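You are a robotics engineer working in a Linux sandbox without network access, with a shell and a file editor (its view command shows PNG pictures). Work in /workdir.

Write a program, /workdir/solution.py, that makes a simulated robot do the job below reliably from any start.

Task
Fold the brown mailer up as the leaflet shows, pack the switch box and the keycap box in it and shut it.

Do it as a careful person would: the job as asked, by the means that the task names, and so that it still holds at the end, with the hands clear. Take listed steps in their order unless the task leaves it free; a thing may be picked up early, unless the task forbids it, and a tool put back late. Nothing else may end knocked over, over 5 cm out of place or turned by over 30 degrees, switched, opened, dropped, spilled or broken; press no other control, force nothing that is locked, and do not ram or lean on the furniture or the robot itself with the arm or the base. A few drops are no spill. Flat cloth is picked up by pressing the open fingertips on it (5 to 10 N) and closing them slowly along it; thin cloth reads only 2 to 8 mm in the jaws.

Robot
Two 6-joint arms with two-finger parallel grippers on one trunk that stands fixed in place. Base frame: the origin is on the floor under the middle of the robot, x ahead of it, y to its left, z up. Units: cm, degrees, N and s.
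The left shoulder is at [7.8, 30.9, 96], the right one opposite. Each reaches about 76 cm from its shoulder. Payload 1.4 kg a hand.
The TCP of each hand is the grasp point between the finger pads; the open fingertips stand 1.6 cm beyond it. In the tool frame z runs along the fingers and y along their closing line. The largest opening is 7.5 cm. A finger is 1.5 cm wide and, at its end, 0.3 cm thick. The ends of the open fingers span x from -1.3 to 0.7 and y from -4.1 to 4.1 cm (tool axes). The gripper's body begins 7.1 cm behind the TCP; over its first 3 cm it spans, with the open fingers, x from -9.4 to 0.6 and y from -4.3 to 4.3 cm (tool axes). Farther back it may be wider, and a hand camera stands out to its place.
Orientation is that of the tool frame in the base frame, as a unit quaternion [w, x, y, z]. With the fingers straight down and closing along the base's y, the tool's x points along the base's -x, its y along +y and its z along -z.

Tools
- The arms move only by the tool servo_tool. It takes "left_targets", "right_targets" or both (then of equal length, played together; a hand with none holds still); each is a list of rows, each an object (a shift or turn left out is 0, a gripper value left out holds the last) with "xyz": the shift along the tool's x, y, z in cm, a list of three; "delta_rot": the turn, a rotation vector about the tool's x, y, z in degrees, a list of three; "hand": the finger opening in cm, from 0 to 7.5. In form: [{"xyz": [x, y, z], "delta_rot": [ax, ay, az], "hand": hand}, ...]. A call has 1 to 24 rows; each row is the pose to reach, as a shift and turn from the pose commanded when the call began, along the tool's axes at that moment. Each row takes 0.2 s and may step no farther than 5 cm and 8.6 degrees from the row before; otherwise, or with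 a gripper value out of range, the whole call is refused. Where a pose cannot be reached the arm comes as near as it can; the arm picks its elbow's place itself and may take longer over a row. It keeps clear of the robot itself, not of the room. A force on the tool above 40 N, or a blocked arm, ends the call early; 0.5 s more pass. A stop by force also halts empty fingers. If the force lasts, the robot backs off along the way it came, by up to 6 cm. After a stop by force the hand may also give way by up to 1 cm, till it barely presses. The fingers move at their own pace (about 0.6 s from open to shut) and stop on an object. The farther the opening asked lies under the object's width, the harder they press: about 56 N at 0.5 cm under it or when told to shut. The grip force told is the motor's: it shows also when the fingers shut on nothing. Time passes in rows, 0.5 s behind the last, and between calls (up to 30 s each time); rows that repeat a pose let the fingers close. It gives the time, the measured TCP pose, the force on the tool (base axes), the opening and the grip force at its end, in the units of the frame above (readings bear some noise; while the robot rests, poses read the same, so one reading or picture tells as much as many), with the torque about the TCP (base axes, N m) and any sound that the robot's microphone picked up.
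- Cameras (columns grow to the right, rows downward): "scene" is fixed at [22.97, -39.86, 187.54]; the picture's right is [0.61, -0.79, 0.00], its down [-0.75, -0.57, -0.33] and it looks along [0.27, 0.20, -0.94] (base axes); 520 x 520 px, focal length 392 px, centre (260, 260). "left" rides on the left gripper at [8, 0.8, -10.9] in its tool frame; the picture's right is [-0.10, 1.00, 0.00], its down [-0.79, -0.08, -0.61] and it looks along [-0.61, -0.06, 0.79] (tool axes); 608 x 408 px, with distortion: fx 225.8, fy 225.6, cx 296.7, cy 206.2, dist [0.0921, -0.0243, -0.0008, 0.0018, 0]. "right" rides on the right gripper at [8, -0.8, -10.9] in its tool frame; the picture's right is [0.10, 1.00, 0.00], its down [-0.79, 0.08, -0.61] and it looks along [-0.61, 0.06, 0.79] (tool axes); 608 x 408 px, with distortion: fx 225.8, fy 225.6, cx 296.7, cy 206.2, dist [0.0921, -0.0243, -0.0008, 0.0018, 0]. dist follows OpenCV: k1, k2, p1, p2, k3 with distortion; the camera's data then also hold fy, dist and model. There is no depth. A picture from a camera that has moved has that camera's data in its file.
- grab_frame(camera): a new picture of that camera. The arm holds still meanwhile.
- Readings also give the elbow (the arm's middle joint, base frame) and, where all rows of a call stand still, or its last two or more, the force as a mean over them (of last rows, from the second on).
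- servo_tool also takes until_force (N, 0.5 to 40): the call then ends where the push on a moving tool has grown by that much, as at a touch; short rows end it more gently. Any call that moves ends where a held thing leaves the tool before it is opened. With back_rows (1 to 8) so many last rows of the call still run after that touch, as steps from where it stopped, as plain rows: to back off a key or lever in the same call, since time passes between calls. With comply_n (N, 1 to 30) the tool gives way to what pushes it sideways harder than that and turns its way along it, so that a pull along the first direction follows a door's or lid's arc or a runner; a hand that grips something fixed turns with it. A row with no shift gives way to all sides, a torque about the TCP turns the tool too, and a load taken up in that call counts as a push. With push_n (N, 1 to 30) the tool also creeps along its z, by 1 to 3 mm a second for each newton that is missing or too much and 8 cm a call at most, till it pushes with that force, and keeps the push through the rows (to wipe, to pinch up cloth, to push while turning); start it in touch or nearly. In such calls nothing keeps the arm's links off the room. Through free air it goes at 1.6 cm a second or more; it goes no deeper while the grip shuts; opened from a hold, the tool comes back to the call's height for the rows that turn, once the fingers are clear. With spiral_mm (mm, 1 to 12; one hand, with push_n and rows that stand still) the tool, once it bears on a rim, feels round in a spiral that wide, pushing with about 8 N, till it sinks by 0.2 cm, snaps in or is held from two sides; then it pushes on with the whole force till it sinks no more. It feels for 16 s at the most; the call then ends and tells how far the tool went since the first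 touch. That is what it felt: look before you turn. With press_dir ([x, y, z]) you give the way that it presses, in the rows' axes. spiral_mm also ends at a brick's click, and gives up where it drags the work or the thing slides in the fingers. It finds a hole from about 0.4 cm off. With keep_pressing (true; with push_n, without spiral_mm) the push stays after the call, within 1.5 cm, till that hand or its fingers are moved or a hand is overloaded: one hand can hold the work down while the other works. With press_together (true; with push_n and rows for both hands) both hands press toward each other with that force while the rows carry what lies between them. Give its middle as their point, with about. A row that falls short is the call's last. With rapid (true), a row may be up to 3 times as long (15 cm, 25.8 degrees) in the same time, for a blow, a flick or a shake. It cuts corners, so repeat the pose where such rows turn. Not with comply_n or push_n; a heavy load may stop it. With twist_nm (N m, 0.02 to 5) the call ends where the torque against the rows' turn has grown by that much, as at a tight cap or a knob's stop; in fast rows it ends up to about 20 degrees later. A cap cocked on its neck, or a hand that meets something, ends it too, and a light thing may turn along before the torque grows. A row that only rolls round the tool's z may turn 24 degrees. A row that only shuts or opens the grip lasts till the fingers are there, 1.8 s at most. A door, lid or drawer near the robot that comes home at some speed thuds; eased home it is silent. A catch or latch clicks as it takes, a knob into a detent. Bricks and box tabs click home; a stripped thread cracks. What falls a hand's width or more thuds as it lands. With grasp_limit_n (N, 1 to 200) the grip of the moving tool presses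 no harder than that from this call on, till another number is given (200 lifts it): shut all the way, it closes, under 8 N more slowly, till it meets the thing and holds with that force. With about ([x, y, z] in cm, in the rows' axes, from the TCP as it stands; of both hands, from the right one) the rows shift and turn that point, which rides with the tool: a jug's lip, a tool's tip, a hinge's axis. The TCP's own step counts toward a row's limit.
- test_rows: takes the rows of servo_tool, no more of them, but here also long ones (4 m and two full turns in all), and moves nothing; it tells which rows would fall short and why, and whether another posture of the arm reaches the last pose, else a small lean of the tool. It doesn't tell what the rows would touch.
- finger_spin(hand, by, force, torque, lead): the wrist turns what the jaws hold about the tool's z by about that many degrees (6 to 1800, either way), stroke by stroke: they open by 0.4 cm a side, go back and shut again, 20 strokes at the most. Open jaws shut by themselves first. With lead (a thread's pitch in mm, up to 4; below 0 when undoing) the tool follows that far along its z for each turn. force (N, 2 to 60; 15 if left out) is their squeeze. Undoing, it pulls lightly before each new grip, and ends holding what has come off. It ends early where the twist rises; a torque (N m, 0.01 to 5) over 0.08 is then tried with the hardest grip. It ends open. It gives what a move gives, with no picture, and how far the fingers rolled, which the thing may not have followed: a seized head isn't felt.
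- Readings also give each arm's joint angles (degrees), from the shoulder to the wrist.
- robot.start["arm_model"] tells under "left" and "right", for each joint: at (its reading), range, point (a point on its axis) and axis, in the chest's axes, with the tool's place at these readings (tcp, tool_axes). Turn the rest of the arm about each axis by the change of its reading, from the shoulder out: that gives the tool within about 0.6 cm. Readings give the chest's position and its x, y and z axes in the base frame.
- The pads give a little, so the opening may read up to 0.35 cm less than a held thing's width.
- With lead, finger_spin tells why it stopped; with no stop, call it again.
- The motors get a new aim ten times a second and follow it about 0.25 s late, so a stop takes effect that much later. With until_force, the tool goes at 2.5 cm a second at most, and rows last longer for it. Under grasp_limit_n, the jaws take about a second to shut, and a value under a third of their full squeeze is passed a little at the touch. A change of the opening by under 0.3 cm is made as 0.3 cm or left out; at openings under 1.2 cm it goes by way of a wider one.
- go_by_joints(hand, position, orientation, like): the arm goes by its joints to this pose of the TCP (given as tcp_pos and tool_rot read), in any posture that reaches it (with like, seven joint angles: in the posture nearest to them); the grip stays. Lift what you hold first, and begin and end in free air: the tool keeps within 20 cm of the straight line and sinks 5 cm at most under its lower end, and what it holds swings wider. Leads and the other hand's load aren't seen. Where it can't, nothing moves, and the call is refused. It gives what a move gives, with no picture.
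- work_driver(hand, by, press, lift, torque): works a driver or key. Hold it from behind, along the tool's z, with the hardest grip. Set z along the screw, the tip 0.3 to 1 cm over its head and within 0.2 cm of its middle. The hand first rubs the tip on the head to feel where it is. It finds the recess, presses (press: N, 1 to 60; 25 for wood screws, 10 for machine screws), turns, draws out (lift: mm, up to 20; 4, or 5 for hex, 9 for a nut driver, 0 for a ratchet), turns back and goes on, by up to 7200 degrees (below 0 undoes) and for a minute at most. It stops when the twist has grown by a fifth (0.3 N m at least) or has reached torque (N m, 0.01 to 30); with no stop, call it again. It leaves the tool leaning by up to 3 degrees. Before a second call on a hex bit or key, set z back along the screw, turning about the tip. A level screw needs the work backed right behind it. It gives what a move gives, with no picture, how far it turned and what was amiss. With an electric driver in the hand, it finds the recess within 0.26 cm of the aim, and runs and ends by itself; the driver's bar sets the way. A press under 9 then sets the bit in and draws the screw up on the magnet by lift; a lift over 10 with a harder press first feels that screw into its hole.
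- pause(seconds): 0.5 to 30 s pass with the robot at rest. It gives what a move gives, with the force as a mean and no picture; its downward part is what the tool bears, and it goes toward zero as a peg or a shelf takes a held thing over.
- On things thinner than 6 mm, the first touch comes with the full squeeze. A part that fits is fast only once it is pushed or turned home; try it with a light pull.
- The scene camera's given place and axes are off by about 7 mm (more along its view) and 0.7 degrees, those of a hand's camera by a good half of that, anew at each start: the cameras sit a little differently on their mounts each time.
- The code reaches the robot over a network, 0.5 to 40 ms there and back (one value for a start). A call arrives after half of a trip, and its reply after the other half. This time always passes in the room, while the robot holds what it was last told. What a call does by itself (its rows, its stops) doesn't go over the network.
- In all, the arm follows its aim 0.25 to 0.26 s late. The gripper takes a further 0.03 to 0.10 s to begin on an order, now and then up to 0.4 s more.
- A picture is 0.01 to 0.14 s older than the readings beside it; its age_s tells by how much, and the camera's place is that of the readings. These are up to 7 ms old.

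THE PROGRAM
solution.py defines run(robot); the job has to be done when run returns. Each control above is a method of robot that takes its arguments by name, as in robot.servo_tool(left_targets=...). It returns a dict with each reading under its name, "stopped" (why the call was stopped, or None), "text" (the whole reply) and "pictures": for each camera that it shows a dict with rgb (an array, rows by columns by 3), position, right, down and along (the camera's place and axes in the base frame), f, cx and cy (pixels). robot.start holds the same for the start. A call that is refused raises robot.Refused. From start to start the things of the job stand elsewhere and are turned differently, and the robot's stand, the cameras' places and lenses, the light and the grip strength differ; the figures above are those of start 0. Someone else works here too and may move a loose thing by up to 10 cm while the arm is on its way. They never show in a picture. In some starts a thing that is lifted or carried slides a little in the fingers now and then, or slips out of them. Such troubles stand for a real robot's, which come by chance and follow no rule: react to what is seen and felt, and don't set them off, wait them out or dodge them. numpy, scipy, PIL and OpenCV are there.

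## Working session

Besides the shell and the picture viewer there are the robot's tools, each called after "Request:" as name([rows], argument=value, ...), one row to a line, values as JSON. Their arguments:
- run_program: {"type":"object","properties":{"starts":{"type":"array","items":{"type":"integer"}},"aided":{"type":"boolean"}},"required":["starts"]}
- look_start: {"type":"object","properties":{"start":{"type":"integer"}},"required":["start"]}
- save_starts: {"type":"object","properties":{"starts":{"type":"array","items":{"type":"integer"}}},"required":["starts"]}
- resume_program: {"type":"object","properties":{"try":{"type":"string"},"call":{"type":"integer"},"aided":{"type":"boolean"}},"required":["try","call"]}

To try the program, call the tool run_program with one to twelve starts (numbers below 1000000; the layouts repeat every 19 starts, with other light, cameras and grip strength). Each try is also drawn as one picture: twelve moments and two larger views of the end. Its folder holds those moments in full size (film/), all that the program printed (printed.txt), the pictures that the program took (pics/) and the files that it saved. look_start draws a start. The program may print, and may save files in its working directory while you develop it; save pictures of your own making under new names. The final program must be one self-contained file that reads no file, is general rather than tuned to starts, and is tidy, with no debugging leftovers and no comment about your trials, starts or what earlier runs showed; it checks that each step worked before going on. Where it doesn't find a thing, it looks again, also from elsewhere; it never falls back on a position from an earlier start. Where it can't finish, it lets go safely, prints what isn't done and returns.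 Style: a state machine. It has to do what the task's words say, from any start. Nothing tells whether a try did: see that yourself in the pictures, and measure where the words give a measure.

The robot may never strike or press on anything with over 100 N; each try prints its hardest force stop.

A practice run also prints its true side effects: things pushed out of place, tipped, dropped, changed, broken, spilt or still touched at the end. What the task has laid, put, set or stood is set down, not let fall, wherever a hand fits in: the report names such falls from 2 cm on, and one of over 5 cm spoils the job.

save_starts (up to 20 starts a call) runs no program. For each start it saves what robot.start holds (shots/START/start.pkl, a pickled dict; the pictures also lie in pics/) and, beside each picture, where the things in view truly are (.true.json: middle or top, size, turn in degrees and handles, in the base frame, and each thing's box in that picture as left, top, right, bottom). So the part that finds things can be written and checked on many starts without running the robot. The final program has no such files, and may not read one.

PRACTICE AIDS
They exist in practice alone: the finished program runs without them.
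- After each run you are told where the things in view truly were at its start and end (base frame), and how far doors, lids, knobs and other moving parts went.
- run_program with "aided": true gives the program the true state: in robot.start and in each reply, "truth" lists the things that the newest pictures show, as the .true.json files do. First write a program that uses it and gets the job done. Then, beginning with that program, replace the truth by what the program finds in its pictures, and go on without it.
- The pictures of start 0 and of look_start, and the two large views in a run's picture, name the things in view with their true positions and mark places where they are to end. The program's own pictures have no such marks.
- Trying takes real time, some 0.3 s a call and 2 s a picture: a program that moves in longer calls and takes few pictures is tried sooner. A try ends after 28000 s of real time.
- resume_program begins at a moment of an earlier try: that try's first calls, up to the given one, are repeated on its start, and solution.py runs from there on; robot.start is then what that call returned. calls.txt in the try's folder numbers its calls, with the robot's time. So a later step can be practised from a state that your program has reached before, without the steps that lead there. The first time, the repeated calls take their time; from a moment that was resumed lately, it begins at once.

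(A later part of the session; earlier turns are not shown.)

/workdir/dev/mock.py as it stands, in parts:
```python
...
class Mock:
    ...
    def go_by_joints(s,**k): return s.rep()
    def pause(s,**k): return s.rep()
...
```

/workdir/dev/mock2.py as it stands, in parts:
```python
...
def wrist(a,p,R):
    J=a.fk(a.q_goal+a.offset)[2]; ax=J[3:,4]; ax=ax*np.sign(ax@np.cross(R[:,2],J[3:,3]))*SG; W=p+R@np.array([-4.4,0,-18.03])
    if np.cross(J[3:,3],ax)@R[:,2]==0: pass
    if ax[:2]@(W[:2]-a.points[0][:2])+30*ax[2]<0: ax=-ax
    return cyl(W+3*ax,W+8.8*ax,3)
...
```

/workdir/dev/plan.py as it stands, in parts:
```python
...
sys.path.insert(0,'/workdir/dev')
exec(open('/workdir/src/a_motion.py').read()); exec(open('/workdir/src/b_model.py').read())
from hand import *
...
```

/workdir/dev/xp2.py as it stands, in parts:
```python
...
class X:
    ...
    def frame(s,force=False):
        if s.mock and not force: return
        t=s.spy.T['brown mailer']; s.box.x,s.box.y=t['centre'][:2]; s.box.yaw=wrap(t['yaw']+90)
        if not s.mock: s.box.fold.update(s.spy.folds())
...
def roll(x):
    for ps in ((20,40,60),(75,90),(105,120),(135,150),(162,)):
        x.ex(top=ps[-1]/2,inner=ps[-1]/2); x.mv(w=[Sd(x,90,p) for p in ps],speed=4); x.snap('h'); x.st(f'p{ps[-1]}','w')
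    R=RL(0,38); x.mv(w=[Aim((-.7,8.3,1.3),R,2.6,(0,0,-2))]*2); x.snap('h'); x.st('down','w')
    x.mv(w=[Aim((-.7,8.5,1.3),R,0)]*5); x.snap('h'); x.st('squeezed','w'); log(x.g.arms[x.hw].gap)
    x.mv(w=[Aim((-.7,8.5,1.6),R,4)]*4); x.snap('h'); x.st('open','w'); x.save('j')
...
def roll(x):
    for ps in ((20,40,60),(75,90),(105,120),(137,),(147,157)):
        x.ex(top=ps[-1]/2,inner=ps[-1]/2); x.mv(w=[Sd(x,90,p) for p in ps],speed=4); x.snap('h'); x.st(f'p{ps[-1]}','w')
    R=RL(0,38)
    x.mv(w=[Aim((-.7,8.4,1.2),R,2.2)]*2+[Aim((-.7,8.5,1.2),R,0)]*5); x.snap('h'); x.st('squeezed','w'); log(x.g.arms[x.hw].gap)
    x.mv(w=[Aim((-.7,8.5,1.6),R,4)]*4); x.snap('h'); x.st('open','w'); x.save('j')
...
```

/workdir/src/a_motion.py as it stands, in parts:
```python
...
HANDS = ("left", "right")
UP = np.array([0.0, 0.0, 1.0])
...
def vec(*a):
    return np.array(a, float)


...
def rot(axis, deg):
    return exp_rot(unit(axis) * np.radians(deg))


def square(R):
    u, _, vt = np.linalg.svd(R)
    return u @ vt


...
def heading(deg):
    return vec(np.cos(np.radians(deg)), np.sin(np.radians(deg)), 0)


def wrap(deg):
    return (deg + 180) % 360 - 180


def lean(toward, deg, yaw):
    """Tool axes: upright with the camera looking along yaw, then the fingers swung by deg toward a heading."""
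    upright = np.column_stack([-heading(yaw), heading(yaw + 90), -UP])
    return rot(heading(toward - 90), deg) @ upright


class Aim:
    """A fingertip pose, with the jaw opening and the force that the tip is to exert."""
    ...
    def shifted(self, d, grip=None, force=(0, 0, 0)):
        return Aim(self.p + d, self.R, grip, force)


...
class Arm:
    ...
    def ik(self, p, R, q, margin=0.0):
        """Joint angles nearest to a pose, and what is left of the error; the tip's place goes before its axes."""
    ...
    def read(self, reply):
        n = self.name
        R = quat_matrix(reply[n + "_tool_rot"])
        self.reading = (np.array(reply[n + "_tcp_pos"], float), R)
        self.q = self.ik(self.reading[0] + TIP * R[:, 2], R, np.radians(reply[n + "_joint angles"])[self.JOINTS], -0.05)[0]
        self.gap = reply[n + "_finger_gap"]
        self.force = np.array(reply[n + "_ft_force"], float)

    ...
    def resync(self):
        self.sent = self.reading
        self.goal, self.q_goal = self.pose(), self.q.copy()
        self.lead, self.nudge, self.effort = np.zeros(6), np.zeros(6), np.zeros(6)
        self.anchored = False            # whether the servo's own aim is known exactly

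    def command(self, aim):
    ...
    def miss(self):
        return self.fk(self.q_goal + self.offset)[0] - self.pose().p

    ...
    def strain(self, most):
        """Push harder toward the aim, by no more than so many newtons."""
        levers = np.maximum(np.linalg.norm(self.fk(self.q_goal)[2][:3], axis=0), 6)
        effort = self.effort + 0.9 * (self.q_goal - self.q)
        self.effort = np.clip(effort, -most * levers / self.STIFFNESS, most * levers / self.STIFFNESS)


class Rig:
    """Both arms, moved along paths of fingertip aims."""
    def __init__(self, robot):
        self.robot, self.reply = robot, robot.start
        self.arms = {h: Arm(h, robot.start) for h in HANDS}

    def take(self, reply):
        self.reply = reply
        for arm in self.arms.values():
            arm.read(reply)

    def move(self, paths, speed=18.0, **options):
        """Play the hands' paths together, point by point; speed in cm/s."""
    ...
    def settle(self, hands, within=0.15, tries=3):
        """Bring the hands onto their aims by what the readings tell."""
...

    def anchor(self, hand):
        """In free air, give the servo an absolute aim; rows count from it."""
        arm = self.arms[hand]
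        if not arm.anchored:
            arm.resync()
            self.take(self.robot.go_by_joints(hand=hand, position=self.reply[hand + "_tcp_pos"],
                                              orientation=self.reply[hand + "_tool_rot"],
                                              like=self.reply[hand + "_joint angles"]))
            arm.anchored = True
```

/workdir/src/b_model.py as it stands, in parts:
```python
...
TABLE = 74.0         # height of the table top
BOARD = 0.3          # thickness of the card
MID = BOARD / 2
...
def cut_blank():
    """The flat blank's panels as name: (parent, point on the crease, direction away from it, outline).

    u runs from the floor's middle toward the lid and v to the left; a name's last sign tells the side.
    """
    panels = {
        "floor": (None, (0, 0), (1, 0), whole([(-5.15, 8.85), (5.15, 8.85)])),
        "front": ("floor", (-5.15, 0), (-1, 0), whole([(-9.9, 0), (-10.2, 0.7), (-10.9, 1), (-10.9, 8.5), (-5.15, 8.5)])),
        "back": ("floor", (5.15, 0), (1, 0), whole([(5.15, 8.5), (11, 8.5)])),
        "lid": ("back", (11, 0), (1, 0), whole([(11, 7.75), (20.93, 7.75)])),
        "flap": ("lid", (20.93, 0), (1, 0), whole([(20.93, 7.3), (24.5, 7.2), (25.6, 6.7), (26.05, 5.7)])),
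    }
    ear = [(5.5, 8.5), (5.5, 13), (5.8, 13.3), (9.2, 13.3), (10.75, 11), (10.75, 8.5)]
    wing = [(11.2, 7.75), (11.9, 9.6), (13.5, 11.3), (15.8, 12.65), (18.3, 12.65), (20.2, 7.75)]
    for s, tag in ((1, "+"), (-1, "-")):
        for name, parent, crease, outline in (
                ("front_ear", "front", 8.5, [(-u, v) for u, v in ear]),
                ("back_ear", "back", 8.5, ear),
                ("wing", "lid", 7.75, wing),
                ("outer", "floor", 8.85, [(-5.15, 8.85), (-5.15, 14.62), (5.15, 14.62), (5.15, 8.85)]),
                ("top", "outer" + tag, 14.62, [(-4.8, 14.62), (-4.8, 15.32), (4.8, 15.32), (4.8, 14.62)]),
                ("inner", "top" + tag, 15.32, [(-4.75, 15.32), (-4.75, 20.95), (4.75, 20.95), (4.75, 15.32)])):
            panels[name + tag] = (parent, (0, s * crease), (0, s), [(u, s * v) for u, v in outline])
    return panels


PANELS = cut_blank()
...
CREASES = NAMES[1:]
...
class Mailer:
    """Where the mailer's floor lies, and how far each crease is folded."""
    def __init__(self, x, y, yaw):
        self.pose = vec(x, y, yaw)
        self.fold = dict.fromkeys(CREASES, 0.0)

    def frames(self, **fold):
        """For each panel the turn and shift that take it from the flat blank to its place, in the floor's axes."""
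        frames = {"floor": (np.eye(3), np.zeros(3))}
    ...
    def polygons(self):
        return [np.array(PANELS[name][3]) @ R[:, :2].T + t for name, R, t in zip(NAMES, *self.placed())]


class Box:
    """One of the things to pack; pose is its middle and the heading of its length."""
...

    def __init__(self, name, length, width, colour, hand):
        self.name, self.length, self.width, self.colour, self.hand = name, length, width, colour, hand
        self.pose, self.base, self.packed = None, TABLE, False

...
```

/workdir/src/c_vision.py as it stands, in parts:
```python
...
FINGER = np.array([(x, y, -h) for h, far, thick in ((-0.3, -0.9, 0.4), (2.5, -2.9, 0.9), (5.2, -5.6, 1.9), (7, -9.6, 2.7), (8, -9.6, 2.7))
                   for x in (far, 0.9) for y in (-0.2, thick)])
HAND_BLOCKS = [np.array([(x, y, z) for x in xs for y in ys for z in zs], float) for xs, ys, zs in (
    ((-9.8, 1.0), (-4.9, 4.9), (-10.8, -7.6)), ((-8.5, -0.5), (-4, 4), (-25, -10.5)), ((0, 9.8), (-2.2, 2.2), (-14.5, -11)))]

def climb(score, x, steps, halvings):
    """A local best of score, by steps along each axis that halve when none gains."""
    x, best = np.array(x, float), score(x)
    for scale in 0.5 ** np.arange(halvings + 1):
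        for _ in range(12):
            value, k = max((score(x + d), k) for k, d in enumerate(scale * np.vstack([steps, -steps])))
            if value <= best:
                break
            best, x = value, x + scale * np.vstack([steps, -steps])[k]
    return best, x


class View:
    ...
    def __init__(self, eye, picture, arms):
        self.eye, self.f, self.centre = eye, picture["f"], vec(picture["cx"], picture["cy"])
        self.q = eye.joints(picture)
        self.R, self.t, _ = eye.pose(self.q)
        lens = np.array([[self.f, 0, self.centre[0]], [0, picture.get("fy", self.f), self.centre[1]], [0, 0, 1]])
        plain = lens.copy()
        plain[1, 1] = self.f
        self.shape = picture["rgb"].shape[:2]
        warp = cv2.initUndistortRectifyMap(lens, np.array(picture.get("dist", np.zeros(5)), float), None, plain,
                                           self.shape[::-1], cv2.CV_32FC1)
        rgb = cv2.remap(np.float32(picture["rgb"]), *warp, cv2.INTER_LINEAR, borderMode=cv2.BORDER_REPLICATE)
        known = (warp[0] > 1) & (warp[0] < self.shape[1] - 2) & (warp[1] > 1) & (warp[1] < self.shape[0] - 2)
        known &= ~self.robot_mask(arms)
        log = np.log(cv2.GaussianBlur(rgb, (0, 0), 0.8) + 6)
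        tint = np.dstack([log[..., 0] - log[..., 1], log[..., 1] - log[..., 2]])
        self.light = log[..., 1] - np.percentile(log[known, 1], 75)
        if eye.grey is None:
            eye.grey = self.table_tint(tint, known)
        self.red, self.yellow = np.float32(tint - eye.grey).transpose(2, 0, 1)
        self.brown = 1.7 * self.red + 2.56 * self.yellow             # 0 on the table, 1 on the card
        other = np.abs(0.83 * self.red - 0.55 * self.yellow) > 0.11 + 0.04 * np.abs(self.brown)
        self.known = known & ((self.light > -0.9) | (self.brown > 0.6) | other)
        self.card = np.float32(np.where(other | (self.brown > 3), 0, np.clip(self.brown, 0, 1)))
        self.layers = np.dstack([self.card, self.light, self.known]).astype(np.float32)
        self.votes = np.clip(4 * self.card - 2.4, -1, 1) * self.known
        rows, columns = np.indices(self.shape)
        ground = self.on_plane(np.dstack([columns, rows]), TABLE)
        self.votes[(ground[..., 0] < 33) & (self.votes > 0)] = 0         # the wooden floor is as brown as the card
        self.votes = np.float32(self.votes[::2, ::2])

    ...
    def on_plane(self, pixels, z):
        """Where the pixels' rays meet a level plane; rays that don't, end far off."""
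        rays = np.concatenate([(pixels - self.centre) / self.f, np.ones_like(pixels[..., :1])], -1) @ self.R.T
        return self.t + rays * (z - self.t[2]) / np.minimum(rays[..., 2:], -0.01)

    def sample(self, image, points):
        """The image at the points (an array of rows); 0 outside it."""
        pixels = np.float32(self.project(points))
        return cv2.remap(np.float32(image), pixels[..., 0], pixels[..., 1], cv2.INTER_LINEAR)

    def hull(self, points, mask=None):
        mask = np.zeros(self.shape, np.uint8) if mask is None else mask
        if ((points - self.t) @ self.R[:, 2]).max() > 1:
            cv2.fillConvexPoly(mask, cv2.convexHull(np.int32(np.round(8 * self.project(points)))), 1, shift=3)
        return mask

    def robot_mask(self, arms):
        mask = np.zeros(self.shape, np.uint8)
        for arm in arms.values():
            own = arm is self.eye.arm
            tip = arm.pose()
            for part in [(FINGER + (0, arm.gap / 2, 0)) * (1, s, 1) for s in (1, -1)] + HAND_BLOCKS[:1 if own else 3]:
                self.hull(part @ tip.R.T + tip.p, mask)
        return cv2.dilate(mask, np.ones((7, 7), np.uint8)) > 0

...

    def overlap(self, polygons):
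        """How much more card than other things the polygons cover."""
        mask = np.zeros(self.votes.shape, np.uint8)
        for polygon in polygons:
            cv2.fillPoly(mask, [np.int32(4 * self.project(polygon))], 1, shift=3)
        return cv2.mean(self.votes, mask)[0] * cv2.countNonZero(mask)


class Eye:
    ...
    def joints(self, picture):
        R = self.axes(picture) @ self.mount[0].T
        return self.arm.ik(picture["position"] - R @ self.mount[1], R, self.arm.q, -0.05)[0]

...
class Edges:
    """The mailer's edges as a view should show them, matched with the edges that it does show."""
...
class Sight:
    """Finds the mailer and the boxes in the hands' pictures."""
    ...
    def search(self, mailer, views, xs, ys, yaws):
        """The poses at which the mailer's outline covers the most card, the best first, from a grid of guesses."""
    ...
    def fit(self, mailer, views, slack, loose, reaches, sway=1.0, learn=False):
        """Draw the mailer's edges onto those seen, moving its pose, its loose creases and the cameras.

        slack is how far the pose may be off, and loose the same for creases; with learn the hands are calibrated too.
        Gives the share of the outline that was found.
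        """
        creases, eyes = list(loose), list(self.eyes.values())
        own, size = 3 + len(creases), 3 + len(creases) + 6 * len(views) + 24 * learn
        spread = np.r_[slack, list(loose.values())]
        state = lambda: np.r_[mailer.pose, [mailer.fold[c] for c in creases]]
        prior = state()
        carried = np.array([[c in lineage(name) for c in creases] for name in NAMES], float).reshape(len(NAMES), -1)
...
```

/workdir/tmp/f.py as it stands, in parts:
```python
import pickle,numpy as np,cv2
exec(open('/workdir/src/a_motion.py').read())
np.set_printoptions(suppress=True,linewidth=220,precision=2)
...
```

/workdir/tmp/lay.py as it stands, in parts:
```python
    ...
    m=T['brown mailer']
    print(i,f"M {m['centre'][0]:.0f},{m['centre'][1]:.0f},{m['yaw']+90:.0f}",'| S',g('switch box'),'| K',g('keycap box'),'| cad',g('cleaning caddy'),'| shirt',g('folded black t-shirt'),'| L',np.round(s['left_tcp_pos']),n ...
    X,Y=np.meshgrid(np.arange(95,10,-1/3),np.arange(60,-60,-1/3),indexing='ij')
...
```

```bash
cd /workdir && python3 - <<'E'
s=open('src/b_model.py').read()
s=s.replace('''        self.fold = dict.fromkeys(CREASES, 0.0)

''','''        self.fold = dict.fromkeys(CREASES, 0.0)
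        self.doubt = {}                  # how far off the angle of each crease that has been worked may be

''')
open('src/b_model.py','w').write(s)
s=open('src/c_vision.py').read()
s=s.replace('''        known &= ~self.robot_mask(arms)
''','''        self.open = known = known & ~self.robot_mask(arms)
''')
s=s.replace('''        self.layers = np''','''        self.table = (np.abs(self.brown) < 0.4) & ~other & (self.light > -0.6)
        self.layers = np''')
s=s.replace('''            for part in [(FINGER + (0, arm.gap / 2, 0)) * (1, s, 1) for s in (1, -1)] + HAND_BLOCKS[:1 if own else 3]:
                self.hull(part @ tip.R.T + tip.p, mask)
''','''            for part in [(FINGER + (0, arm.gap / 2, 0)) * (1, s, 1) for s in (1, -1)] + HAND_BLOCKS[:1 if own else 3]:
                self.hull(part @ tip.R.T + tip.p, mask)
''')
s+='''
    def track(self, mailer, views, slack):
        """Follow the mailer from what is known of it; gives the share of its outline that was found."""
        self.fit(mailer, views, slack, {c: min(s, 8) for c, s in mailer.doubt.items()}, (16, 12, 8, 6))
        for crease in [c for c in CREASES if mailer.doubt.get(c, 0) > 8]:
            self.scan(mailer, views, crease)
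        return self.fit(mailer, views, slack, {c: min(s, 8) for c, s in mailer.doubt.items()}, (8, 6, 4, 3, 3))

    def scan(self, mailer, views, crease):
        """Try a crease at the angles that it may have, and keep the one that the pictures bear out."""
        guess, spread = mailer.fold[crease], mailer.doubt[crease]

        def score(angle):
            mailer.fold[crease] = angle
            return sum(Edges(mailer, view, 4).score() for view in views) - ((angle - guess) / spread) ** 2
        mailer.fold[crease] = max(guess + np.arange(-2.5 * spread, 2.5 * spread + 1, 4), key=score)

    def find_box(self, box, views):
        """The box's pose from the patch of its colour that fits its shape best, or None."""
        found = [(0.72, None)]
        for view in views:
            patches = cv2.morphologyEx(np.uint8(box.colour(view) & view.open), cv2.MORPH_OPEN, np.ones((2, 2), np.uint8))
            count, labels = cv2.connectedComponents(cv2.dilate(patches, np.ones((7, 7), np.uint8)))
            for k in range(1, count):
                pixels = np.argwhere((labels == k) & (patches > 0))[:, ::-1]
                middle = view.on_plane(pixels.mean(0), box.base + box.HEIGHT / 2)
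                if len(pixels) < 60 or not (22 < middle[0] < 78 and abs(middle[1]) < 58):
                    continue
                patch = cv2.fillConvexPoly(np.zeros(view.shape, np.uint8), cv2.convexHull(np.int32(pixels)), 1)
                shown = np.uint8(view.open)

                def score(pose):
                    shape = view.hull(box.corners(pose))
                    union = cv2.countNonZero((shape | patch) & shown) + 0.15 * cv2.countNonZero(shape & ~shown)
                    return cv2.countNonZero(shape & patch & shown) / union
                seed = max((vec(*middle[:2], yaw) for yaw in range(0, 180, 20)), key=score)
                found.append(climb(score, seed, np.diag([1.0, 1.0, 10.0]), 3))
        return max(found, key=lambda f: f[0])[1]

    def bare_table(self, views):
        """A map of the cells where the pictures show the table top."""
        votes = sum(view.sample(view.open * (view.table - 0.6 * ~view.table), CELLS) for view in views)
        return votes > 0.3
'''
s=s.replace('''

def climb(''','''CELLS = np.dstack([*np.meshgrid(np.arange(100.0), np.arange(-60, 61.0), indexing="ij"), np.full((100, 121), TABLE)])


def climb(''',1)
open('src/c_vision.py','w').write(s)
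E
cat > src/d_hand.py <<'E'


# ---------------------------------------------------------------- hands at work on the mailer

U, V = vec(1, 0, 0), vec(0, 1, 0)


class Setback(Exception):
    """A step didn't work; the hands are to let go and take stock."""


def polar(deg):
    return np.cos(np.radians(deg)), np.sin(np.radians(deg))


def slant(inward, forward):
    """Tool axes with the jaws closing across v, the fingers swung toward the mailer's middle and toward its lid."""
    return rot(U, -inward) @ lean(0, forward, 0)


def crosswise(inward):
    """Tool axes with the jaws closing along u and the fingers swung toward the mailer's middle."""
    return lean(-90, inward, -90)


def by_finger(p, R, gap, finger, force=(0, 0, 0)):
    """The aim that puts the pad of one finger (+1 or -1 along the tool's y) at p."""
    return Aim(np.asarray(p) - finger * gap / 2 * R[:, 1], R, gap, force)


def backed(aim, distance):
    return Aim(aim.p - distance * aim.R[:, 2], aim.R, aim.grip)


def gripping(aim, grip, rows=4):
    """Rows that stand still while the jaws move."""
    return [Aim(aim.p, aim.R, grip, aim.force)] * rows


class Hand:
    """One hand, with aims in the mailer's frame as seen from its own side: for the right hand v is mirrored."""

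    def __init__(self, name, rig, mailer):
        self.name, self.rig, self.arm, self.mailer = name, rig, rig.arms[name], mailer
        self.sign = 1 if name == "left" else -1
        self.mirror = np.diag([1.0, self.sign, 1.0])
        self.way_out = []                # aims that free the hand from where it works

    def mirrored(self, aim):
        m = self.mirror
        return Aim(m @ aim.p, m @ aim.R @ m, aim.grip, m @ aim.force)

    def world(self, aim):
        (R, t), aim = self.mailer.place(), self.mirrored(aim)
        return Aim(R @ aim.p + t, R @ aim.R, aim.grip, R @ aim.force)

    def local(self, aim):
        R, t = self.mailer.place()
        return self.mirrored(Aim(R.T @ (aim.p - t), R.T @ aim.R, aim.grip, R.T @ aim.force))

    def here(self):
        return self.local(self.arm.goal)

    def travel(self, *aims, speed=18.0, settle=False):
        """Move through aims given in the base frame."""
        self.rig.move({self.name: list(aims)}, speed)
        if settle:
            self.rig.settle([self.name])

    def go(self, *aims, **options):
        self.travel(*map(self.world, aims), **options)

    def push(self, *aims, speed=4.0, tries=1):
        """Move against resistance, and push harder where the hand falls short."""
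        self.go(*aims, speed=speed)
        for _ in range(tries):
            if np.linalg.norm(self.arm.miss()) > 0.25:
                self.arm.strain(6)
                self.travel(self.arm.goal)

    def relax(self):
        self.arm.effort = np.zeros(6)

    def crease(self, name):
        return name if name in PANELS else name + ("+" if self.sign > 0 else "-")

    def angle(self, name):
        return self.mailer.fold[self.crease(name)]

    def expect(self, doubt, **fold):
        """Note the angles that creases should have now, give or take doubt."""
        for name, angle in fold.items():
            self.mailer.fold[self.crease(name)], self.mailer.doubt[self.crease(name)] = angle, doubt

    def on(self, panel, u, v, w=0.0, **fold):
        """Where a point of the flat blank gets to, with some creases at other angles than now."""
        R, t = self.mailer.frames(**{self.crease(name): angle for name, angle in fold.items()})[self.crease(panel)]
        return self.mirror @ (R @ self.mirror @ vec(u, v, w) + t)

    def reaches(self, aim):
        """Whether the arm gets to an aim in the base frame with room to spare in its joints."""
        return self.arm.ik(aim.p, aim.R, self.arm.q, np.radians(7))[1] < 0.3
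E
cat > src/e_job.py <<'E'


# ---------------------------------------------------------------- the job

PARK = Aim((33, 35, 96), lean(0, 10, 0), 7.5)
TURN = 43            # the mailer's heading while a hand reaches round its walls


def footprint(polygons, mask=None):
    """The cells of the table map that the polygons cover."""
    mask = np.zeros(CELLS.shape[:2], np.uint8) if mask is None else mask
    for polygon in polygons:
        cv2.fillPoly(mask, [np.int32(8 * (polygon[:, :2] - CELLS[0, 0, :2])[:, ::-1])], 1, shift=3)
    return mask


class Job:
    """The state machine: each state does one step, and what is seen after it decides on the next."""

    TRIES = {"survey": 5, "calibrate": 4, "clear_table": 8, "place": 10, "pack": 8}

    def __init__(self, robot):
        self.robot, self.rig = robot, Rig(robot)
        self.sight, self.mailer = Sight(self.rig), Mailer(45, 0, 0)
        self.left, self.right = self.hands = [Hand(name, self.rig, self.mailer) for name in HANDS]
        self.boxes = [Box("switch box", 9.0, 4.6, "yellow"), Box("keycap box", 8.5, 4.0, "purple")]
        self.views, self.free, self.spot = [], None, None
        self.cleared, self.tries = False, {}
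        self.state = ("survey",)

    def other(self, hand):
        return self.right if hand is self.left else self.left

    # ------------------------------------------------------------ looking

    def look(self, *hands, slack=(1.0, 1.0, 3.0)):
        """Update the mailer from these hands' pictures; gives how far it lay from where it was thought to be."""
        before, views = self.mailer.pose.copy(), [self.sight.view(hand.name) for hand in hands]
        self.sight.track(self.mailer, views, slack)
        return np.abs((self.mailer.pose - before) / (1, 1, 4)).max()

    def approach(self, hand, *path):
        """Take a free hand along a path, and look from its end till the mailer is where it is thought to be."""
        for _ in range(3):
            hand.go(*path)
            self.rig.anchor(hand.name)
            path = path[-1:]
            if self.look(hand) < 1.5:
                return
        raise Setback("the mailer doesn't stay where it was seen")

    def park(self, *hands):
        self.rig.move({hand.name: hand.mirrored(PARK) for hand in hands})

    def leave(self, hand):
        """Let go and draw the hand out of the mailer."""
        path, hand.way_out = hand.way_out, []
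        hand.relax()
        if path:
            hand.go(*gripping(hand.here().shifted(0), path[0].grip, 3), *path, speed=12)

    def survey(self):
        """Find the flat blank."""
        tries = self.tries[self.state]
        spot = Aim((33 + 3 * (tries % 2 == 0), (17, 28, 13)[(tries - 1) % 3], 103), lean(0, 15 + 3 * tries, 0), 7.5)
        self.rig.move({hand.name: hand.mirrored(spot) for hand in self.hands})
        self.views = [self.sight.view(name) for name in HANDS]
        for pose in self.sight.search(self.mailer, self.views, range(34, 62, 7), range(-28, 29, 7), range(-180, 180, 24))[:3]:
            self.mailer.pose = pose
            for view in self.views:
                view.R, view.t, _ = view.eye.pose(view.q)
            if self.sight.fit(self.mailer, self.views, (5, 5, 10), {}, WIDE, sway=8) > 0.75:
                return ("calibrate",)
        return ("survey",)

    def calibrate(self):
        """Learn where the hands and their cameras truly are, from pictures of the blank in several postures."""
        for hand in self.hands:
            self.park(self.other(hand))
            middle = vec(np.clip(self.mailer.pose[0], 42, 50) + 2, np.clip(hand.sign * self.mailer.pose[1], -3, 12), TABLE)
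            for R in (slant(-18, 14), slant(4, 44), slant(42, 8), lean(-90, 36, -85), lean(-20, 14, -40), lean(0, 22, 35)):
                camera = middle - 33 * R @ vec(-0.26, 0, 0.96)
                hand.travel(hand.mirrored(Aim(camera + R @ vec(-8, 0, 12.3), R, 7.5)))
                self.views.append(self.sight.view(hand.name))
                if self.sight.fit(self.mailer, self.views[-1:], (0.01, 0.01, 0.01), {}, WIDE, sway=12) < 0.6:
                    self.views.pop()
                    break
        self.park(*self.hands)
        found = self.sight.fit(self.mailer, self.views, (2, 2, 4), {}, (4, 3, 3, 2), learn=True)
        sway = max(np.linalg.norm(view.eye.pose(view.q)[1] - view.t) for view in self.views)
        for hand in self.hands:
            hand.arm.resync()
        if len(self.views) < 14 or found < 0.7 or sway > 0.8:
            return ("survey",)
        self.choose_spot()
        return ("clear_table",)

    def choose_spot(self):
        """Map the free table, and choose where the mailer is folded."""
        for box in self.boxes:
            box.pose = self.sight.find_box(box, self.views)
        taken = footprint(self.mailer.polygons() + [box.corners(box.pose)[:4] for box in self.boxes if box.pose is not None])
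        free = np.uint8(self.sight.bare_table(self.views)) | cv2.dilate(taken, np.ones((7, 7), np.uint8))
        self.free = cv2.morphologyEx(free, cv2.MORPH_CLOSE, np.ones((5, 5), np.uint8))
        ys = CELLS[0, :, 1]
        blocked = ys[self.free[38:60].mean(0) < 0.6]
        right, left = max(blocked[blocked < -15], default=-60), min(blocked[blocked > 15], default=60)
        self.spot = vec(46, min(max(0, right + 29), max(left - 32, (left + right) / 2)))
        self.views = []

    # ------------------------------------------------------------ the boxes

    def find_box(self, box, hand):
        """Look for a box from above, first where it was last seen."""
        last = [] if box.pose is None else [(box.pose[0] - 6, hand.sign * box.pose[1], 92), (box.pose[0] - 9, hand.sign * box.pose[1], 101)]
        for x, y, z in last + [(36, 26, 101), (36, 8, 101), (46, 20, 101), (38, 40, 101), (40, -4, 101)]:
            hand.travel(hand.mirrored(Aim((min(x, 52), y, z), lean(0, 12, 0), 7.5)))
            pose = self.sight.find_box(box, [self.sight.view(hand.name)])
            if pose is not None:
                box.pose = pose
                return True
        return False

    def box_grip(self, box, hand, pose, lift=0.0, grip=None):
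        """The aim, in the base frame, of a hand that holds the box at pose."""
        return Aim((*pose[:2], box.base + 0.65 + lift), lean(pose[2], 8, pose[2]), grip)

    def handy(self, hand, pose):
        """The pose with its heading turned, if need be, to the end that suits the hand's wrist."""
        toward = np.degrees(np.arctan2(pose[1] - 30 * hand.sign, pose[0] - 6))
        return vec(*pose[:2], toward + (pose[2] - toward + 90) % 180 - 90)

    def pick(self, box, hand):
        """Grip a box across its width and lift it clear of the table."""
        if not self.find_box(box, hand):
            raise Setback(f"the {box.name} isn't to be seen")
        for _ in range(3):
            box.pose = self.handy(hand, box.pose)
            above = self.box_grip(box, hand, box.pose, 6, 7.5)
            hand.travel(above.shifted(6 * UP, 7.5), above)
            self.rig.anchor(hand.name)
            before, pose = box.pose, self.sight.find_box(box, [self.sight.view(hand.name)])
            if pose is None:
                raise Setback(f"the {box.name} is gone from under the hand")
            box.pose = vec(*pose[:2], before[2] + (pose[2] - before[2] + 90) % 180 - 90)
            if np.abs((box.pose - before) / (1, 1, 10)).max() < 1.5:
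                break
        else:
            raise Setback(f"the {box.name} doesn't stay where it was seen")
        hand.travel(self.box_grip(box, hand, box.pose, 2.5, box.width + 2), settle=True)
        low = self.box_grip(box, hand, box.pose)
        hand.travel(low, speed=6, settle=True)
        self.rig.move({hand.name: gripping(low, 0, 6)}, grasp_limit_n=20)
        hand.travel(low.shifted(1.0 * UP), speed=5)
        self.check_box(box, hand)

    def check_box(self, box, hand):
        if abs(hand.arm.gap - box.width + 0.1) > 0.45:
            raise Setback(f"the {box.name} isn't in the jaws")

    def set_down(self, box, hand, pose):
        low = self.box_grip(box, hand, pose, -0.1)
        hand.travel(low.shifted(0.8 * UP), speed=6, settle=True)
        self.check_box(box, hand)
        hand.travel(low, speed=2, settle=True)
        self.rig.move({hand.name: gripping(low, box.width + 1, 4)}, grasp_limit_n=200)
        hand.travel(low.shifted(3 * UP), low.shifted(10 * UP), speed=10)
        box.pose = pose

    def room(self, box):
        """For each cell of the table, how far it is from all that the folding sweeps and from other things."""
        trial, mask = Mailer(0, 0, 0), np.zeros_like(self.free)
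        stops = np.array([self.mailer.pose, (*self.spot, -5), (*self.spot, TURN)])
        stops[0, 2] = wrap(stops[0, 2])
        for a, b in zip(stops, stops[1:]):
            for trial.pose in np.linspace(a, b, 25):
                footprint(trial.polygons(), mask)
        footprint([np.array([(-4, -26), (4, -26), (4, 26), (-4, 26)]) + self.spot], mask)
        footprint([other.corners(other.pose)[:4] for other in self.boxes if other is not box and other.pose is not None], mask)
        return cv2.distanceTransform(1 - mask, cv2.DIST_L2, 5), cv2.distanceTransform(self.free, cv2.DIST_L2, 5)

    def clear_table(self):
        """Move a box out of the way of the folding, if one is in it."""
        for box, hand in zip(self.boxes, self.hands):
            if box.pose is None and not self.find_box(box, hand):
                raise Setback(f"the {box.name} isn't to be seen")
            swept, free = self.room(box)

            def margin(pose, distances):
                rim = np.linspace(box.corners(pose)[:4], np.roll(box.corners(pose)[:4], 1, 0), 5)[..., :2] - CELLS[0, 0, :2]
                return cv2.remap(distances, np.float32(rim[..., 1]), np.float32(rim[..., 0]), cv2.INTER_LINEAR).min()
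            if margin(box.pose, swept) > 0.8:
                continue
            start = self.handy(hand, box.pose)
            poses = [vec(x, hand.sign * y, start[2] + turn) for x in np.arange(34, 66, 1.5) for y in np.arange(8, 46, 1.5)
                     for turn in range(-90, 91, 30)]
            poses.sort(key=lambda pose: -min(margin(pose, swept), margin(pose, free) - 0.5, 2.5)
                       + 0.02 * np.linalg.norm((pose - start) / (1, 1, 10)))
            goal = next(pose for pose in poses if hand.reaches(self.box_grip(box, hand, pose)))
            self.pick(box, hand)
            goal[2] = box.pose[2] + (goal[2] - box.pose[2] + 90) % 180 - 90
            if not hand.reaches(self.box_grip(box, hand, goal)):
                goal[2] -= 180 * np.sign(goal[2] - box.pose[2])
            height = 1.0 if min(margin(pose, free) for pose in np.linspace(box.pose, goal, 12)) > 0.5 else 5.5
            hand.travel(self.box_grip(box, hand, box.pose, height), self.box_grip(box, hand, goal, height), speed=12)
            self.set_down(box, hand, goal)
            self.park(hand)
        self.cleared = True

    # ------------------------------------------------------------ placing the blank

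    def place(self):
        """Slide the blank toward its spot between two fingertips that stand in opposite corners of its outline."""
        mailer = self.mailer
        mailer.pose[2] = wrap(mailer.pose[2])
        turn = np.clip(-5 - mailer.pose[2], -50, 50)
        u = min((5.2, -5.2), key=lambda u: abs(mailer.pose[2] + turn / 2 + np.degrees(np.arctan2(13.3, u)) - 90) + np.sign(u * turn) * -12)
        R = lean(0, 14, 0)

        def corners(gap, height, inward=0.0, down=0.0):
            aims = {}
            turned, t = mailer.place()
            for hand in self.hands:
                out = vec(np.sign(u), 1, 0) * hand.sign
                size = np.abs(turned.T @ R[:, :2]) @ (0.6, 0.35)
                p = vec(u, 13.3, 0) * hand.sign + out * (size + gap) + height * UP
                aims[hand.name] = Aim(turned @ p + t, R, 0, turned @ (-inward * out) - down * UP)
            return aims
        for _ in range(3):
            self.rig.move(corners(0.8, 12))
            for name in HANDS:
                self.rig.anchor(name)
            if self.look(*self.hands) < 1.5:
                break
        self.rig.move(corners(0.7, 1.3))
        self.rig.settle(HANDS)
        self.rig.move(corners(0.7, 0.1, down=1.5), 2)
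        self.rig.move(corners(0.0, 0.1, 1.0, 1.5), 2)
        path = []
        for mailer.pose in np.linspace(mailer.pose, (*self.spot, mailer.pose[2] + turn), 9)[1:]:
            path.append(corners(0.0, 0.1, 1.0, 1.5))
        self.rig.move({name: [aims[name] for aims in path] for name in HANDS}, 5)
        self.rig.move({name: [corners(0.6, 0.3)[name], corners(1, 12)[name]] for name in HANDS})
        self.look(*self.hands, slack=(2, 2, 6))

    # ------------------------------------------------------------ the front and back walls

    def hold_floor(self, hand, u):
        spot = Aim((u, 3, 0.35), slant(15, 14), 0)
        self.approach(hand, spot.shifted(12 * UP, 0))
        hand.go(spot.shifted(1.5 * UP), settle=True)
        hand.way_out = [spot.shifted(UP, 0), spot.shifted(12 * UP, 0)]
        hand.go(spot, spot.shifted(0, force=-12 * UP), speed=2)

    def peel(self, hand, wall, top):
        """Bend an ear up off the table by pressing a fingertip against its end and lifting."""
        u = 7.3 if wall == "back" else -7.3

        def edge(angle, out=0.0, z=0.0, inward=0.0, lift=0.0, down=0.0):
            c, s = polar(angle)
            p = (u, 8.5 + (4.8 + out) * c + MID * s, MID + (4.8 + out) * s - MID * c + z)
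            return by_finger(p, slant(8, 5), 4.5, 1, (0, -inward * c - lift * s, lift * c - inward * s - down))
        self.approach(hand, edge(0, 1, 9))
        hand.go(edge(0, 0.8, 1.2), settle=True)
        hand.go(edge(0, 0.8), edge(0, 0.8, down=1.5), speed=2)
        hand.go(edge(0, inward=1, down=1.5), edge(0, inward=4, down=1.5), speed=1.5)
        hand.go(*(edge(angle, inward=4, lift=min(angle / 15, 1.2)) for angle in (0, 5, 10, 20, 30, 40, 50, top)), speed=4)
        hand.go(edge(top), edge(top, 2, 2), speed=8)
        hand.expect(14, **{wall + "_ear": 24})

    def take_ear(self, hand, wall, u, R, top):
        """Get a finger under an ear, which is peeled up first if it lies flat."""
        under = by_finger((u, 11.2, 0.75), R, 3.3, 1)
        for _ in range(3):
            if hand.angle(wall + "_ear") < 17:
                self.peel(hand, wall, top)
            self.approach(hand, under.shifted(vec(0, 4, 6), 3.3))
            if hand.angle(wall + "_ear") >= 17:
                hand.go(under.shifted(vec(0, 3.5, 0.2)), settle=True)
                hand.go(under, speed=5)
                return
        raise Setback(f"the {wall} ear stays flat")

    def check_pinch(self, hand, what, least=0.1, most=0.45):
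        if not least < hand.arm.gap < most:
            raise Setback(f"the jaws read {hand.arm.gap:.2f} cm at {what}")

    def lift_front(self):
        """Bend the front wall up off the table by its ear."""
        hand = self.left

        def ear(angle, grip=0):
            return Aim(hand.on("front_ear", -7.4, 10.7, MID, front_ear=42, front=angle), rot(V, angle) @ slant(48, 42), grip)
        self.hold_floor(self.right, -3)
        self.take_ear(hand, "front", -7.4, slant(46, 40), 60)
        hand.go(*gripping(ear(0), 0, 5))
        self.check_pinch(hand, "the front ear")
        hand.go(*(ear(angle).shifted(0, 0, -min(angle / 15, 2) * UP) for angle in (15, 30, 45, 58, 68)), speed=4)
        hand.go(ear(50), *gripping(ear(33), 0, 1), *gripping(ear(33), 3, 3), backed(ear(33, 3), 6), speed=8)
        hand.expect(12, front=27, front_ear=24)
        self.leave(self.right)
        self.park(self.right)
        self.look(hand)

    @staticmethod
    def front_grip(angle, grip=0, down=0.0, r=2.2):
        c, s = polar(angle)
        return Aim((-5.15 - r * c, 3, MID + r * s), rot(V, max(angle, 45) - 90) @ crosswise(28), grip, -down * UP)

    def hold_front(self, hand):
        """Pinch the front wall from above."""
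        self.approach(hand, backed(self.front_grip(max(hand.angle("front"), 36), 3.2), 10))
        angle = max(hand.angle("front"), 36)
        hand.go(backed(self.front_grip(angle, 3.2), 5), settle=True)
        hand.go(self.front_grip(angle), *gripping(self.front_grip(max(angle, 45)), 0), speed=7)

    def carry(self, hand, yaw, aim):
        """Slide the mailer, held with the hand at aim, to its spot and to a heading."""
        path, start = [], self.mailer.pose.copy()
        for self.mailer.pose in np.linspace(start, (*self.spot, yaw), 2 + int(abs(yaw - start[2]) / 12))[1:]:
            path.append(hand.world(aim))
        hand.travel(*path, speed=8, settle=True)

    def fold_front(self):
        """Turn the mailer by its front wall, and bend the wall well over so that it stays up."""
        hand = self.left
        self.hold_front(hand)
        self.check_pinch(hand, "the front wall")
        hand.go(self.front_grip(60, down=2), self.front_grip(75, down=2), speed=5)
        self.carry(hand, TURN, self.front_grip(60))
        hand.go(*(self.front_grip(angle, down=3) for angle in (75, 100, 120, 135, 146)), speed=4)
        self.robot.pause(seconds=14)
        hand.go(self.front_grip(120, down=1), self.front_grip(88, down=1), speed=4)
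        hand.go(*gripping(self.front_grip(86), 3, 3), backed(self.front_grip(86, 3), 9))
        hand.expect(10, front=82, front_ear=10)
        self.approach(hand, Aim((0, 17, 13), slant(20, 5), 4.5))

    def fold_back(self):
        """Swing the back wall and the lid up by the back ear."""
        hand = self.left

        def ear(angle, grip=0, down=0.0):
            bend = np.interp(angle, [0, 45, 80, 120], [55, 22, 0, -15])
            return Aim(hand.on("back_ear", 8.6, 11.3, MID, back_ear=bend, back=angle),
                       rot(V, -angle) @ slant(90 - bend, -32), grip, -down * UP)
        self.hold_floor(self.right, 1.5)
        self.take_ear(hand, "back", 8.6, slant(42, -20), 65)
        hand.go(ear(0, 2.5), *gripping(ear(0), 0), speed=5)
        self.check_pinch(hand, "the back ear")
        self.leave(self.right)
        self.park(self.right)
        hand.go(*(ear(angle, down=min(angle / 10, 3)) for angle in (15, 30, 45, 60, 75, 90, 105, 120, 135, 146)), speed=4)
        self.robot.pause(seconds=14)
        hand.go(*(ear(angle, down=1) for angle in (125, 105, 85)), speed=5)
        hand.go(*gripping(ear(85), 3, 3), backed(ear(85, 3), 7))
        hand.expect(10, back=80, back_ear=-4)
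        hand.expect(5, lid=3)
        self.approach(hand, Aim((1, 19, 15), slant(38, 8), 7.5))

    # ------------------------------------------------------------ the ears and the side walls

    def push_ear(self, hand, wall):
        """Push an ear in, far past square, so that it springs back to about square."""
        name, sign = wall + "_ear", 1 if wall == "back" else -1
        inward, forward = {"back": ((48, 48, 48, 48, 35, 15), (0, 5, 10, 25, 42, 50)),
                           "front": ((10, 10, 20, 25, 30, 30), (42, 40, 35, 30, 25, 18))}[wall]

        def behind(angle):
            R = slant(*(np.interp(angle, np.arange(0, 151, 30), turns) for turns in (inward, forward)))
            return Aim(hand.on(name, 7.75 * sign, 11.9, -0.5, **{name: angle}), R, 0)
        first = min(hand.angle(name), 60) - 15
        self.approach(hand, backed(behind(first), 9))
        first = min(hand.angle(name), 60) - 15
        hand.go(backed(behind(first), 4), settle=True)
        hand.go(behind(first), speed=8)
        hand.go(*map(behind, np.linspace(first, 153, 12)[1:]), speed=4)
        self.robot.pause(seconds=3)
        hand.go(*map(behind, (135, 120, 100, 80)), speed=8)
        hand.go(backed(behind(80), 8))
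        hand.expect(25, **{name: 76})
        hand.expect(10, **{wall: hand.angle(wall)})

    def fold_ears(self, hand):
        for attempt in range(3):
            for wall in ("back", "front"):
                if hand.angle(wall + "_ear") < 62:
                    self.push_ear(hand, wall)
            self.approach(hand, Aim((-2, 15, 12), slant(25, 20), 5))
            if min(hand.angle("back_ear"), hand.angle("front_ear")) >= 62:
                return
        raise Setback("the ears don't stay folded")

    @staticmethod
    def clamp_grip(grip, z=0.45, down=0.0):
        return Aim((0.7, 8.55, z), slant(0, 36), grip, -down * UP)

    def clamp_ears(self, hand):
        """Pinch both ears of a side together, standing on the floor's edge."""
        over = self.clamp_grip(4.6, 1.8).shifted(0.2 * V, 4.6)
        hand.go(backed(over, 10), backed(over, 6), settle=True)
        hand.way_out = [backed(self.clamp_grip(3.5), 1), backed(self.clamp_grip(3.5), 10)]
        hand.go(over, speed=8)
        hand.go(self.clamp_grip(2.5, 0.8), self.clamp_grip(2.5, down=3), speed=2)
        hand.go(*gripping(self.clamp_grip(0, down=4), 0))
        self.check_pinch(hand, "the ears", 0.1, 0.75)
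        hand.expect(3, back_ear=89, front_ear=89)

    def right_back(self, hand, holder):
        """Push the lid till the back wall is upright, while the holder lets the ears slide."""
        def behind(angle, out=0.0):
            R = slant(48, 18)
            return Aim(vec(5.15, 7.3 + out, MID) + rot(V, -angle) @ vec(18.8, 0, -MID) + 4 * R[:, 2] - 0.65 * R[:, 0], R, 0)
        first = hand.angle("back") + 0.7 * hand.angle("lid") - 8
        hand.go(behind(first, 7), settle=True)
        self.rig.move({hand.name: hand.world(behind(first)),
                       holder.name: [holder.world(aim) for aim in gripping(self.clamp_grip(1.6, down=6), 1.6, 5)]}, 6)
        hand.go(behind(85), behind(100), speed=6)
        holder.go(*gripping(self.clamp_grip(0, down=4), 0, 5))
        hand.go(behind(84), behind(84, 7), speed=10)
        hand.expect(5, back=88, front=87, lid=8)

    def roll_side(self, hand, holder, hold):
        """Raise a side panel, roll it over the ears and down inside, and click its tab home."""
        def outside(angle):
            bend = max(angle - 90, 0)
            top = min(0.8 * bend, 88)
            r = np.interp(angle, [90, 130, 200, 227, 247], [3.8, 3.2, 3.2, 4, 5.1])
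            off = np.interp(angle, [0, 40, 150, 180, 230], [0.8, 0.45, 0.35, 0.1, 0])
            R = slant(np.interp(angle, [0, 40, 90, 180, 220], [45, 44, 30, 5, 0]), np.interp(angle, [0, 40, 90, 130], [5, 12, 30, 38]))
            force = np.interp(angle, [0, 20, 90, 105, 200, 247], [0, 1.2, 1.5, 2.8, 3.2, 2.5])
            return by_finger(hand.on("inner", -0.7, 15.32 + r, -off, outer=angle - bend, top=top, inner=bend - top), R,
                             np.interp(angle, [135, 175, 215, 247], [0, 7, 7, 4]), -1, force * vec(0, -polar(angle)[1], polar(angle)[0]))
        pivot, tilt = vec(0, 21, 0), rot(U, -8)
        under = Aim((0, 23.3, 1.3), slant(44, 5), 0)
        self.approach(hand, Aim((0, 24, 13), slant(44, 5), 0))
        holder.go(Aim(tilt @ (hold.p - pivot) + pivot, tilt @ hold.R, 0, hold.force), speed=5, settle=True)
        hand.go(under.shifted(2 * UP), settle=True)
        hand.go(under, under.shifted(-4.1 * V), speed=4)
        holder.go(hold, speed=4, settle=True)
        hand.go(*map(outside, (15, 30, 45, 60, 75, 90)), speed=5)
        hand.go(*map(outside, (110, 130, 150, 165, 180, 195, 210, 227, 237, 247)), speed=4)
        hand.expect(12, outer=90, top=82, inner=80)
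        self.latch(hand)

    def latch(self, hand):
        """Squeeze the double wall and press it down till its tab clicks into the floor."""
        def wall(z, grip, down=0.0):
            return Aim((-0.4, 8.5, z), slant(0, 38), grip, -down * UP)
        hand.way_out = [backed(wall(1, 3.5), 1), backed(wall(1, 3.5), 11)]
        for grip in (1.0, 1.05, 0.9, 1.1):
            self.rig.heard = ""
            hand.go(*gripping(wall(1.9, 2.2), 2.2, 2), *gripping(wall(1.9, grip), grip, 5))
            if "click" not in self.rig.heard:
                hand.go(wall(0.5, None, 6), speed=2)
            hand.go(*gripping(wall(1, 2.5), 2.5, 3))
            if "click" in self.rig.heard:
                hand.expect(1.5, outer=90, top=80, inner=99, front_ear=89, back_ear=89)
                hand.latched = True
                return
        raise Setback("the side wall's tab doesn't click in")

    def fold_sides(self):
        """Fold the four ears in and lock both side walls over them."""
        left, right = self.hands
        self.park(left)
        self.hold_front(right)
        self.check_pinch(right, "the front wall")
        right.way_out = [backed(self.front_grip(88, 3), 1), backed(self.front_grip(88, 3), 9)]
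        right.go(self.front_grip(88))
        right.expect(3, front=88)
        self.carry(right, 0, self.front_grip(88))
        self.fold_ears(left)
        self.clamp_ears(left)
        self.leave(right)
        right.go(Aim((-2, 17, 18), slant(40, 20), 0))
        self.fold_ears(right)
        self.right_back(right, left)
        self.roll_side(right, left, self.clamp_grip(0, down=3))
        right.go(*gripping(self.clamp_grip(0, 1, 2), 0, 5))
        self.check_pinch(right, "the right wall", 0.6, 1.2)
        self.leave(left)
        left.expect(10, back_ear=79, front_ear=80)
        self.roll_side(left, right, self.clamp_grip(0, 1, 2))
        self.leave(left)
        self.leave(right)
        self.park(*self.hands)

    # ------------------------------------------------------------ packing

    def turn(self, hand, yaw):
        """Turn the folded mailer by its front wall."""
        grip = self.front_grip(90, r=3.2)
        self.approach(hand, Aim((-9, 12, 16), crosswise(28), 2.6), backed(grip.shifted(0, 2.6), 9))
        hand.go(backed(grip.shifted(0, 2.6), 4.5), settle=True)
        hand.way_out = [backed(grip.shifted(0, 2.4), 1), backed(grip.shifted(0, 2.4), 9), Aim((-9, 12, 16), crosswise(28), 2.6)]
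        hand.go(grip.shifted(0), *gripping(grip, 0), speed=7)
        self.check_pinch(hand, "the front wall")
        self.carry(hand, yaw, grip)
        self.leave(hand)

    def pack(self, index):
        """Turn the mailer so that the wrist clears its lid, and lay a box in its middle."""
        box, hand = self.boxes[index], self.hands[index]
        self.park(self.other(hand))
        if abs(self.mailer.pose[2] - hand.sign * TURN) > 6:
            self.turn(hand, hand.sign * TURN)
        self.pick(box, hand)

        def inside():
            return vec(*hand.world(Aim((0.2, 0, 0), np.eye(3))).p[:2], self.mailer.pose[2] - 90 * hand.sign)
        hand.travel(self.box_grip(box, hand, box.pose, 8), speed=12)
        box.base = TABLE + BOARD + box.HEIGHT * sum(other.packed for other in self.boxes)
        over = hand.local(self.box_grip(box, hand, inside(), TABLE + 8.5 - box.base))
        self.approach(hand, over.shifted(vec(-6, 14, 0)), over.shifted(vec(-2, 4, 0)))
        self.check_box(box, hand)
        hand.go(over, settle=True)
        self.set_down(box, hand, inside())
        box.packed = True
        hand.go(over.shifted(vec(-5, 10, 6), 7.5))

    # ------------------------------------------------------------ the lid

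    def hold_side(self, hand):
        def wall(grip, z, u=-2.2, down=0.0):
            return Aim((u, 8.5, z), slant(0, 48), grip, -down * UP)
        self.approach(hand, wall(3.2, 12, -6))
        hand.go(wall(3.2, 8, -3.5), settle=True)
        hand.way_out = [wall(3.2, 4.5), wall(3.2, 9.2, -4.2), wall(3.2, 13.2, -8.2)]
        hand.go(wall(3.2, 4.2), *gripping(wall(0, 4.2), 0), wall(0, 4.2, down=3), speed=8)
        self.check_pinch(hand, "the side wall", 0.6, 1.2)

    def bend_wing(self, hand):
        """Pinch a wing and swing it in."""
        def wing(angle, grip=0, lid=0.0):
            return Aim(hand.on("wing", 15.6, 9.65, MID, wing=angle, lid=lid), rot(V, 1 - lid) @ lean(angle - 90, 52, angle - 90), grip)
        self.approach(hand, backed(wing(hand.angle("wing"), 4, hand.angle("lid")), 12))
        first = wing(hand.angle("wing"), 4, hand.angle("lid"))
        hand.go(backed(first, 6), settle=True)
        hand.go(first, *gripping(first, 0), speed=8)
        self.check_pinch(hand, "the wing")
        hand.go(*map(wing, np.linspace(hand.angle("wing"), 110, 9)[1:]), speed=4)
        hand.go(wing(100), wing(80), wing(60), *gripping(wing(60), 3, 3), backed(wing(60, 3), 8), speed=8)
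        hand.expect(15, wing=55)
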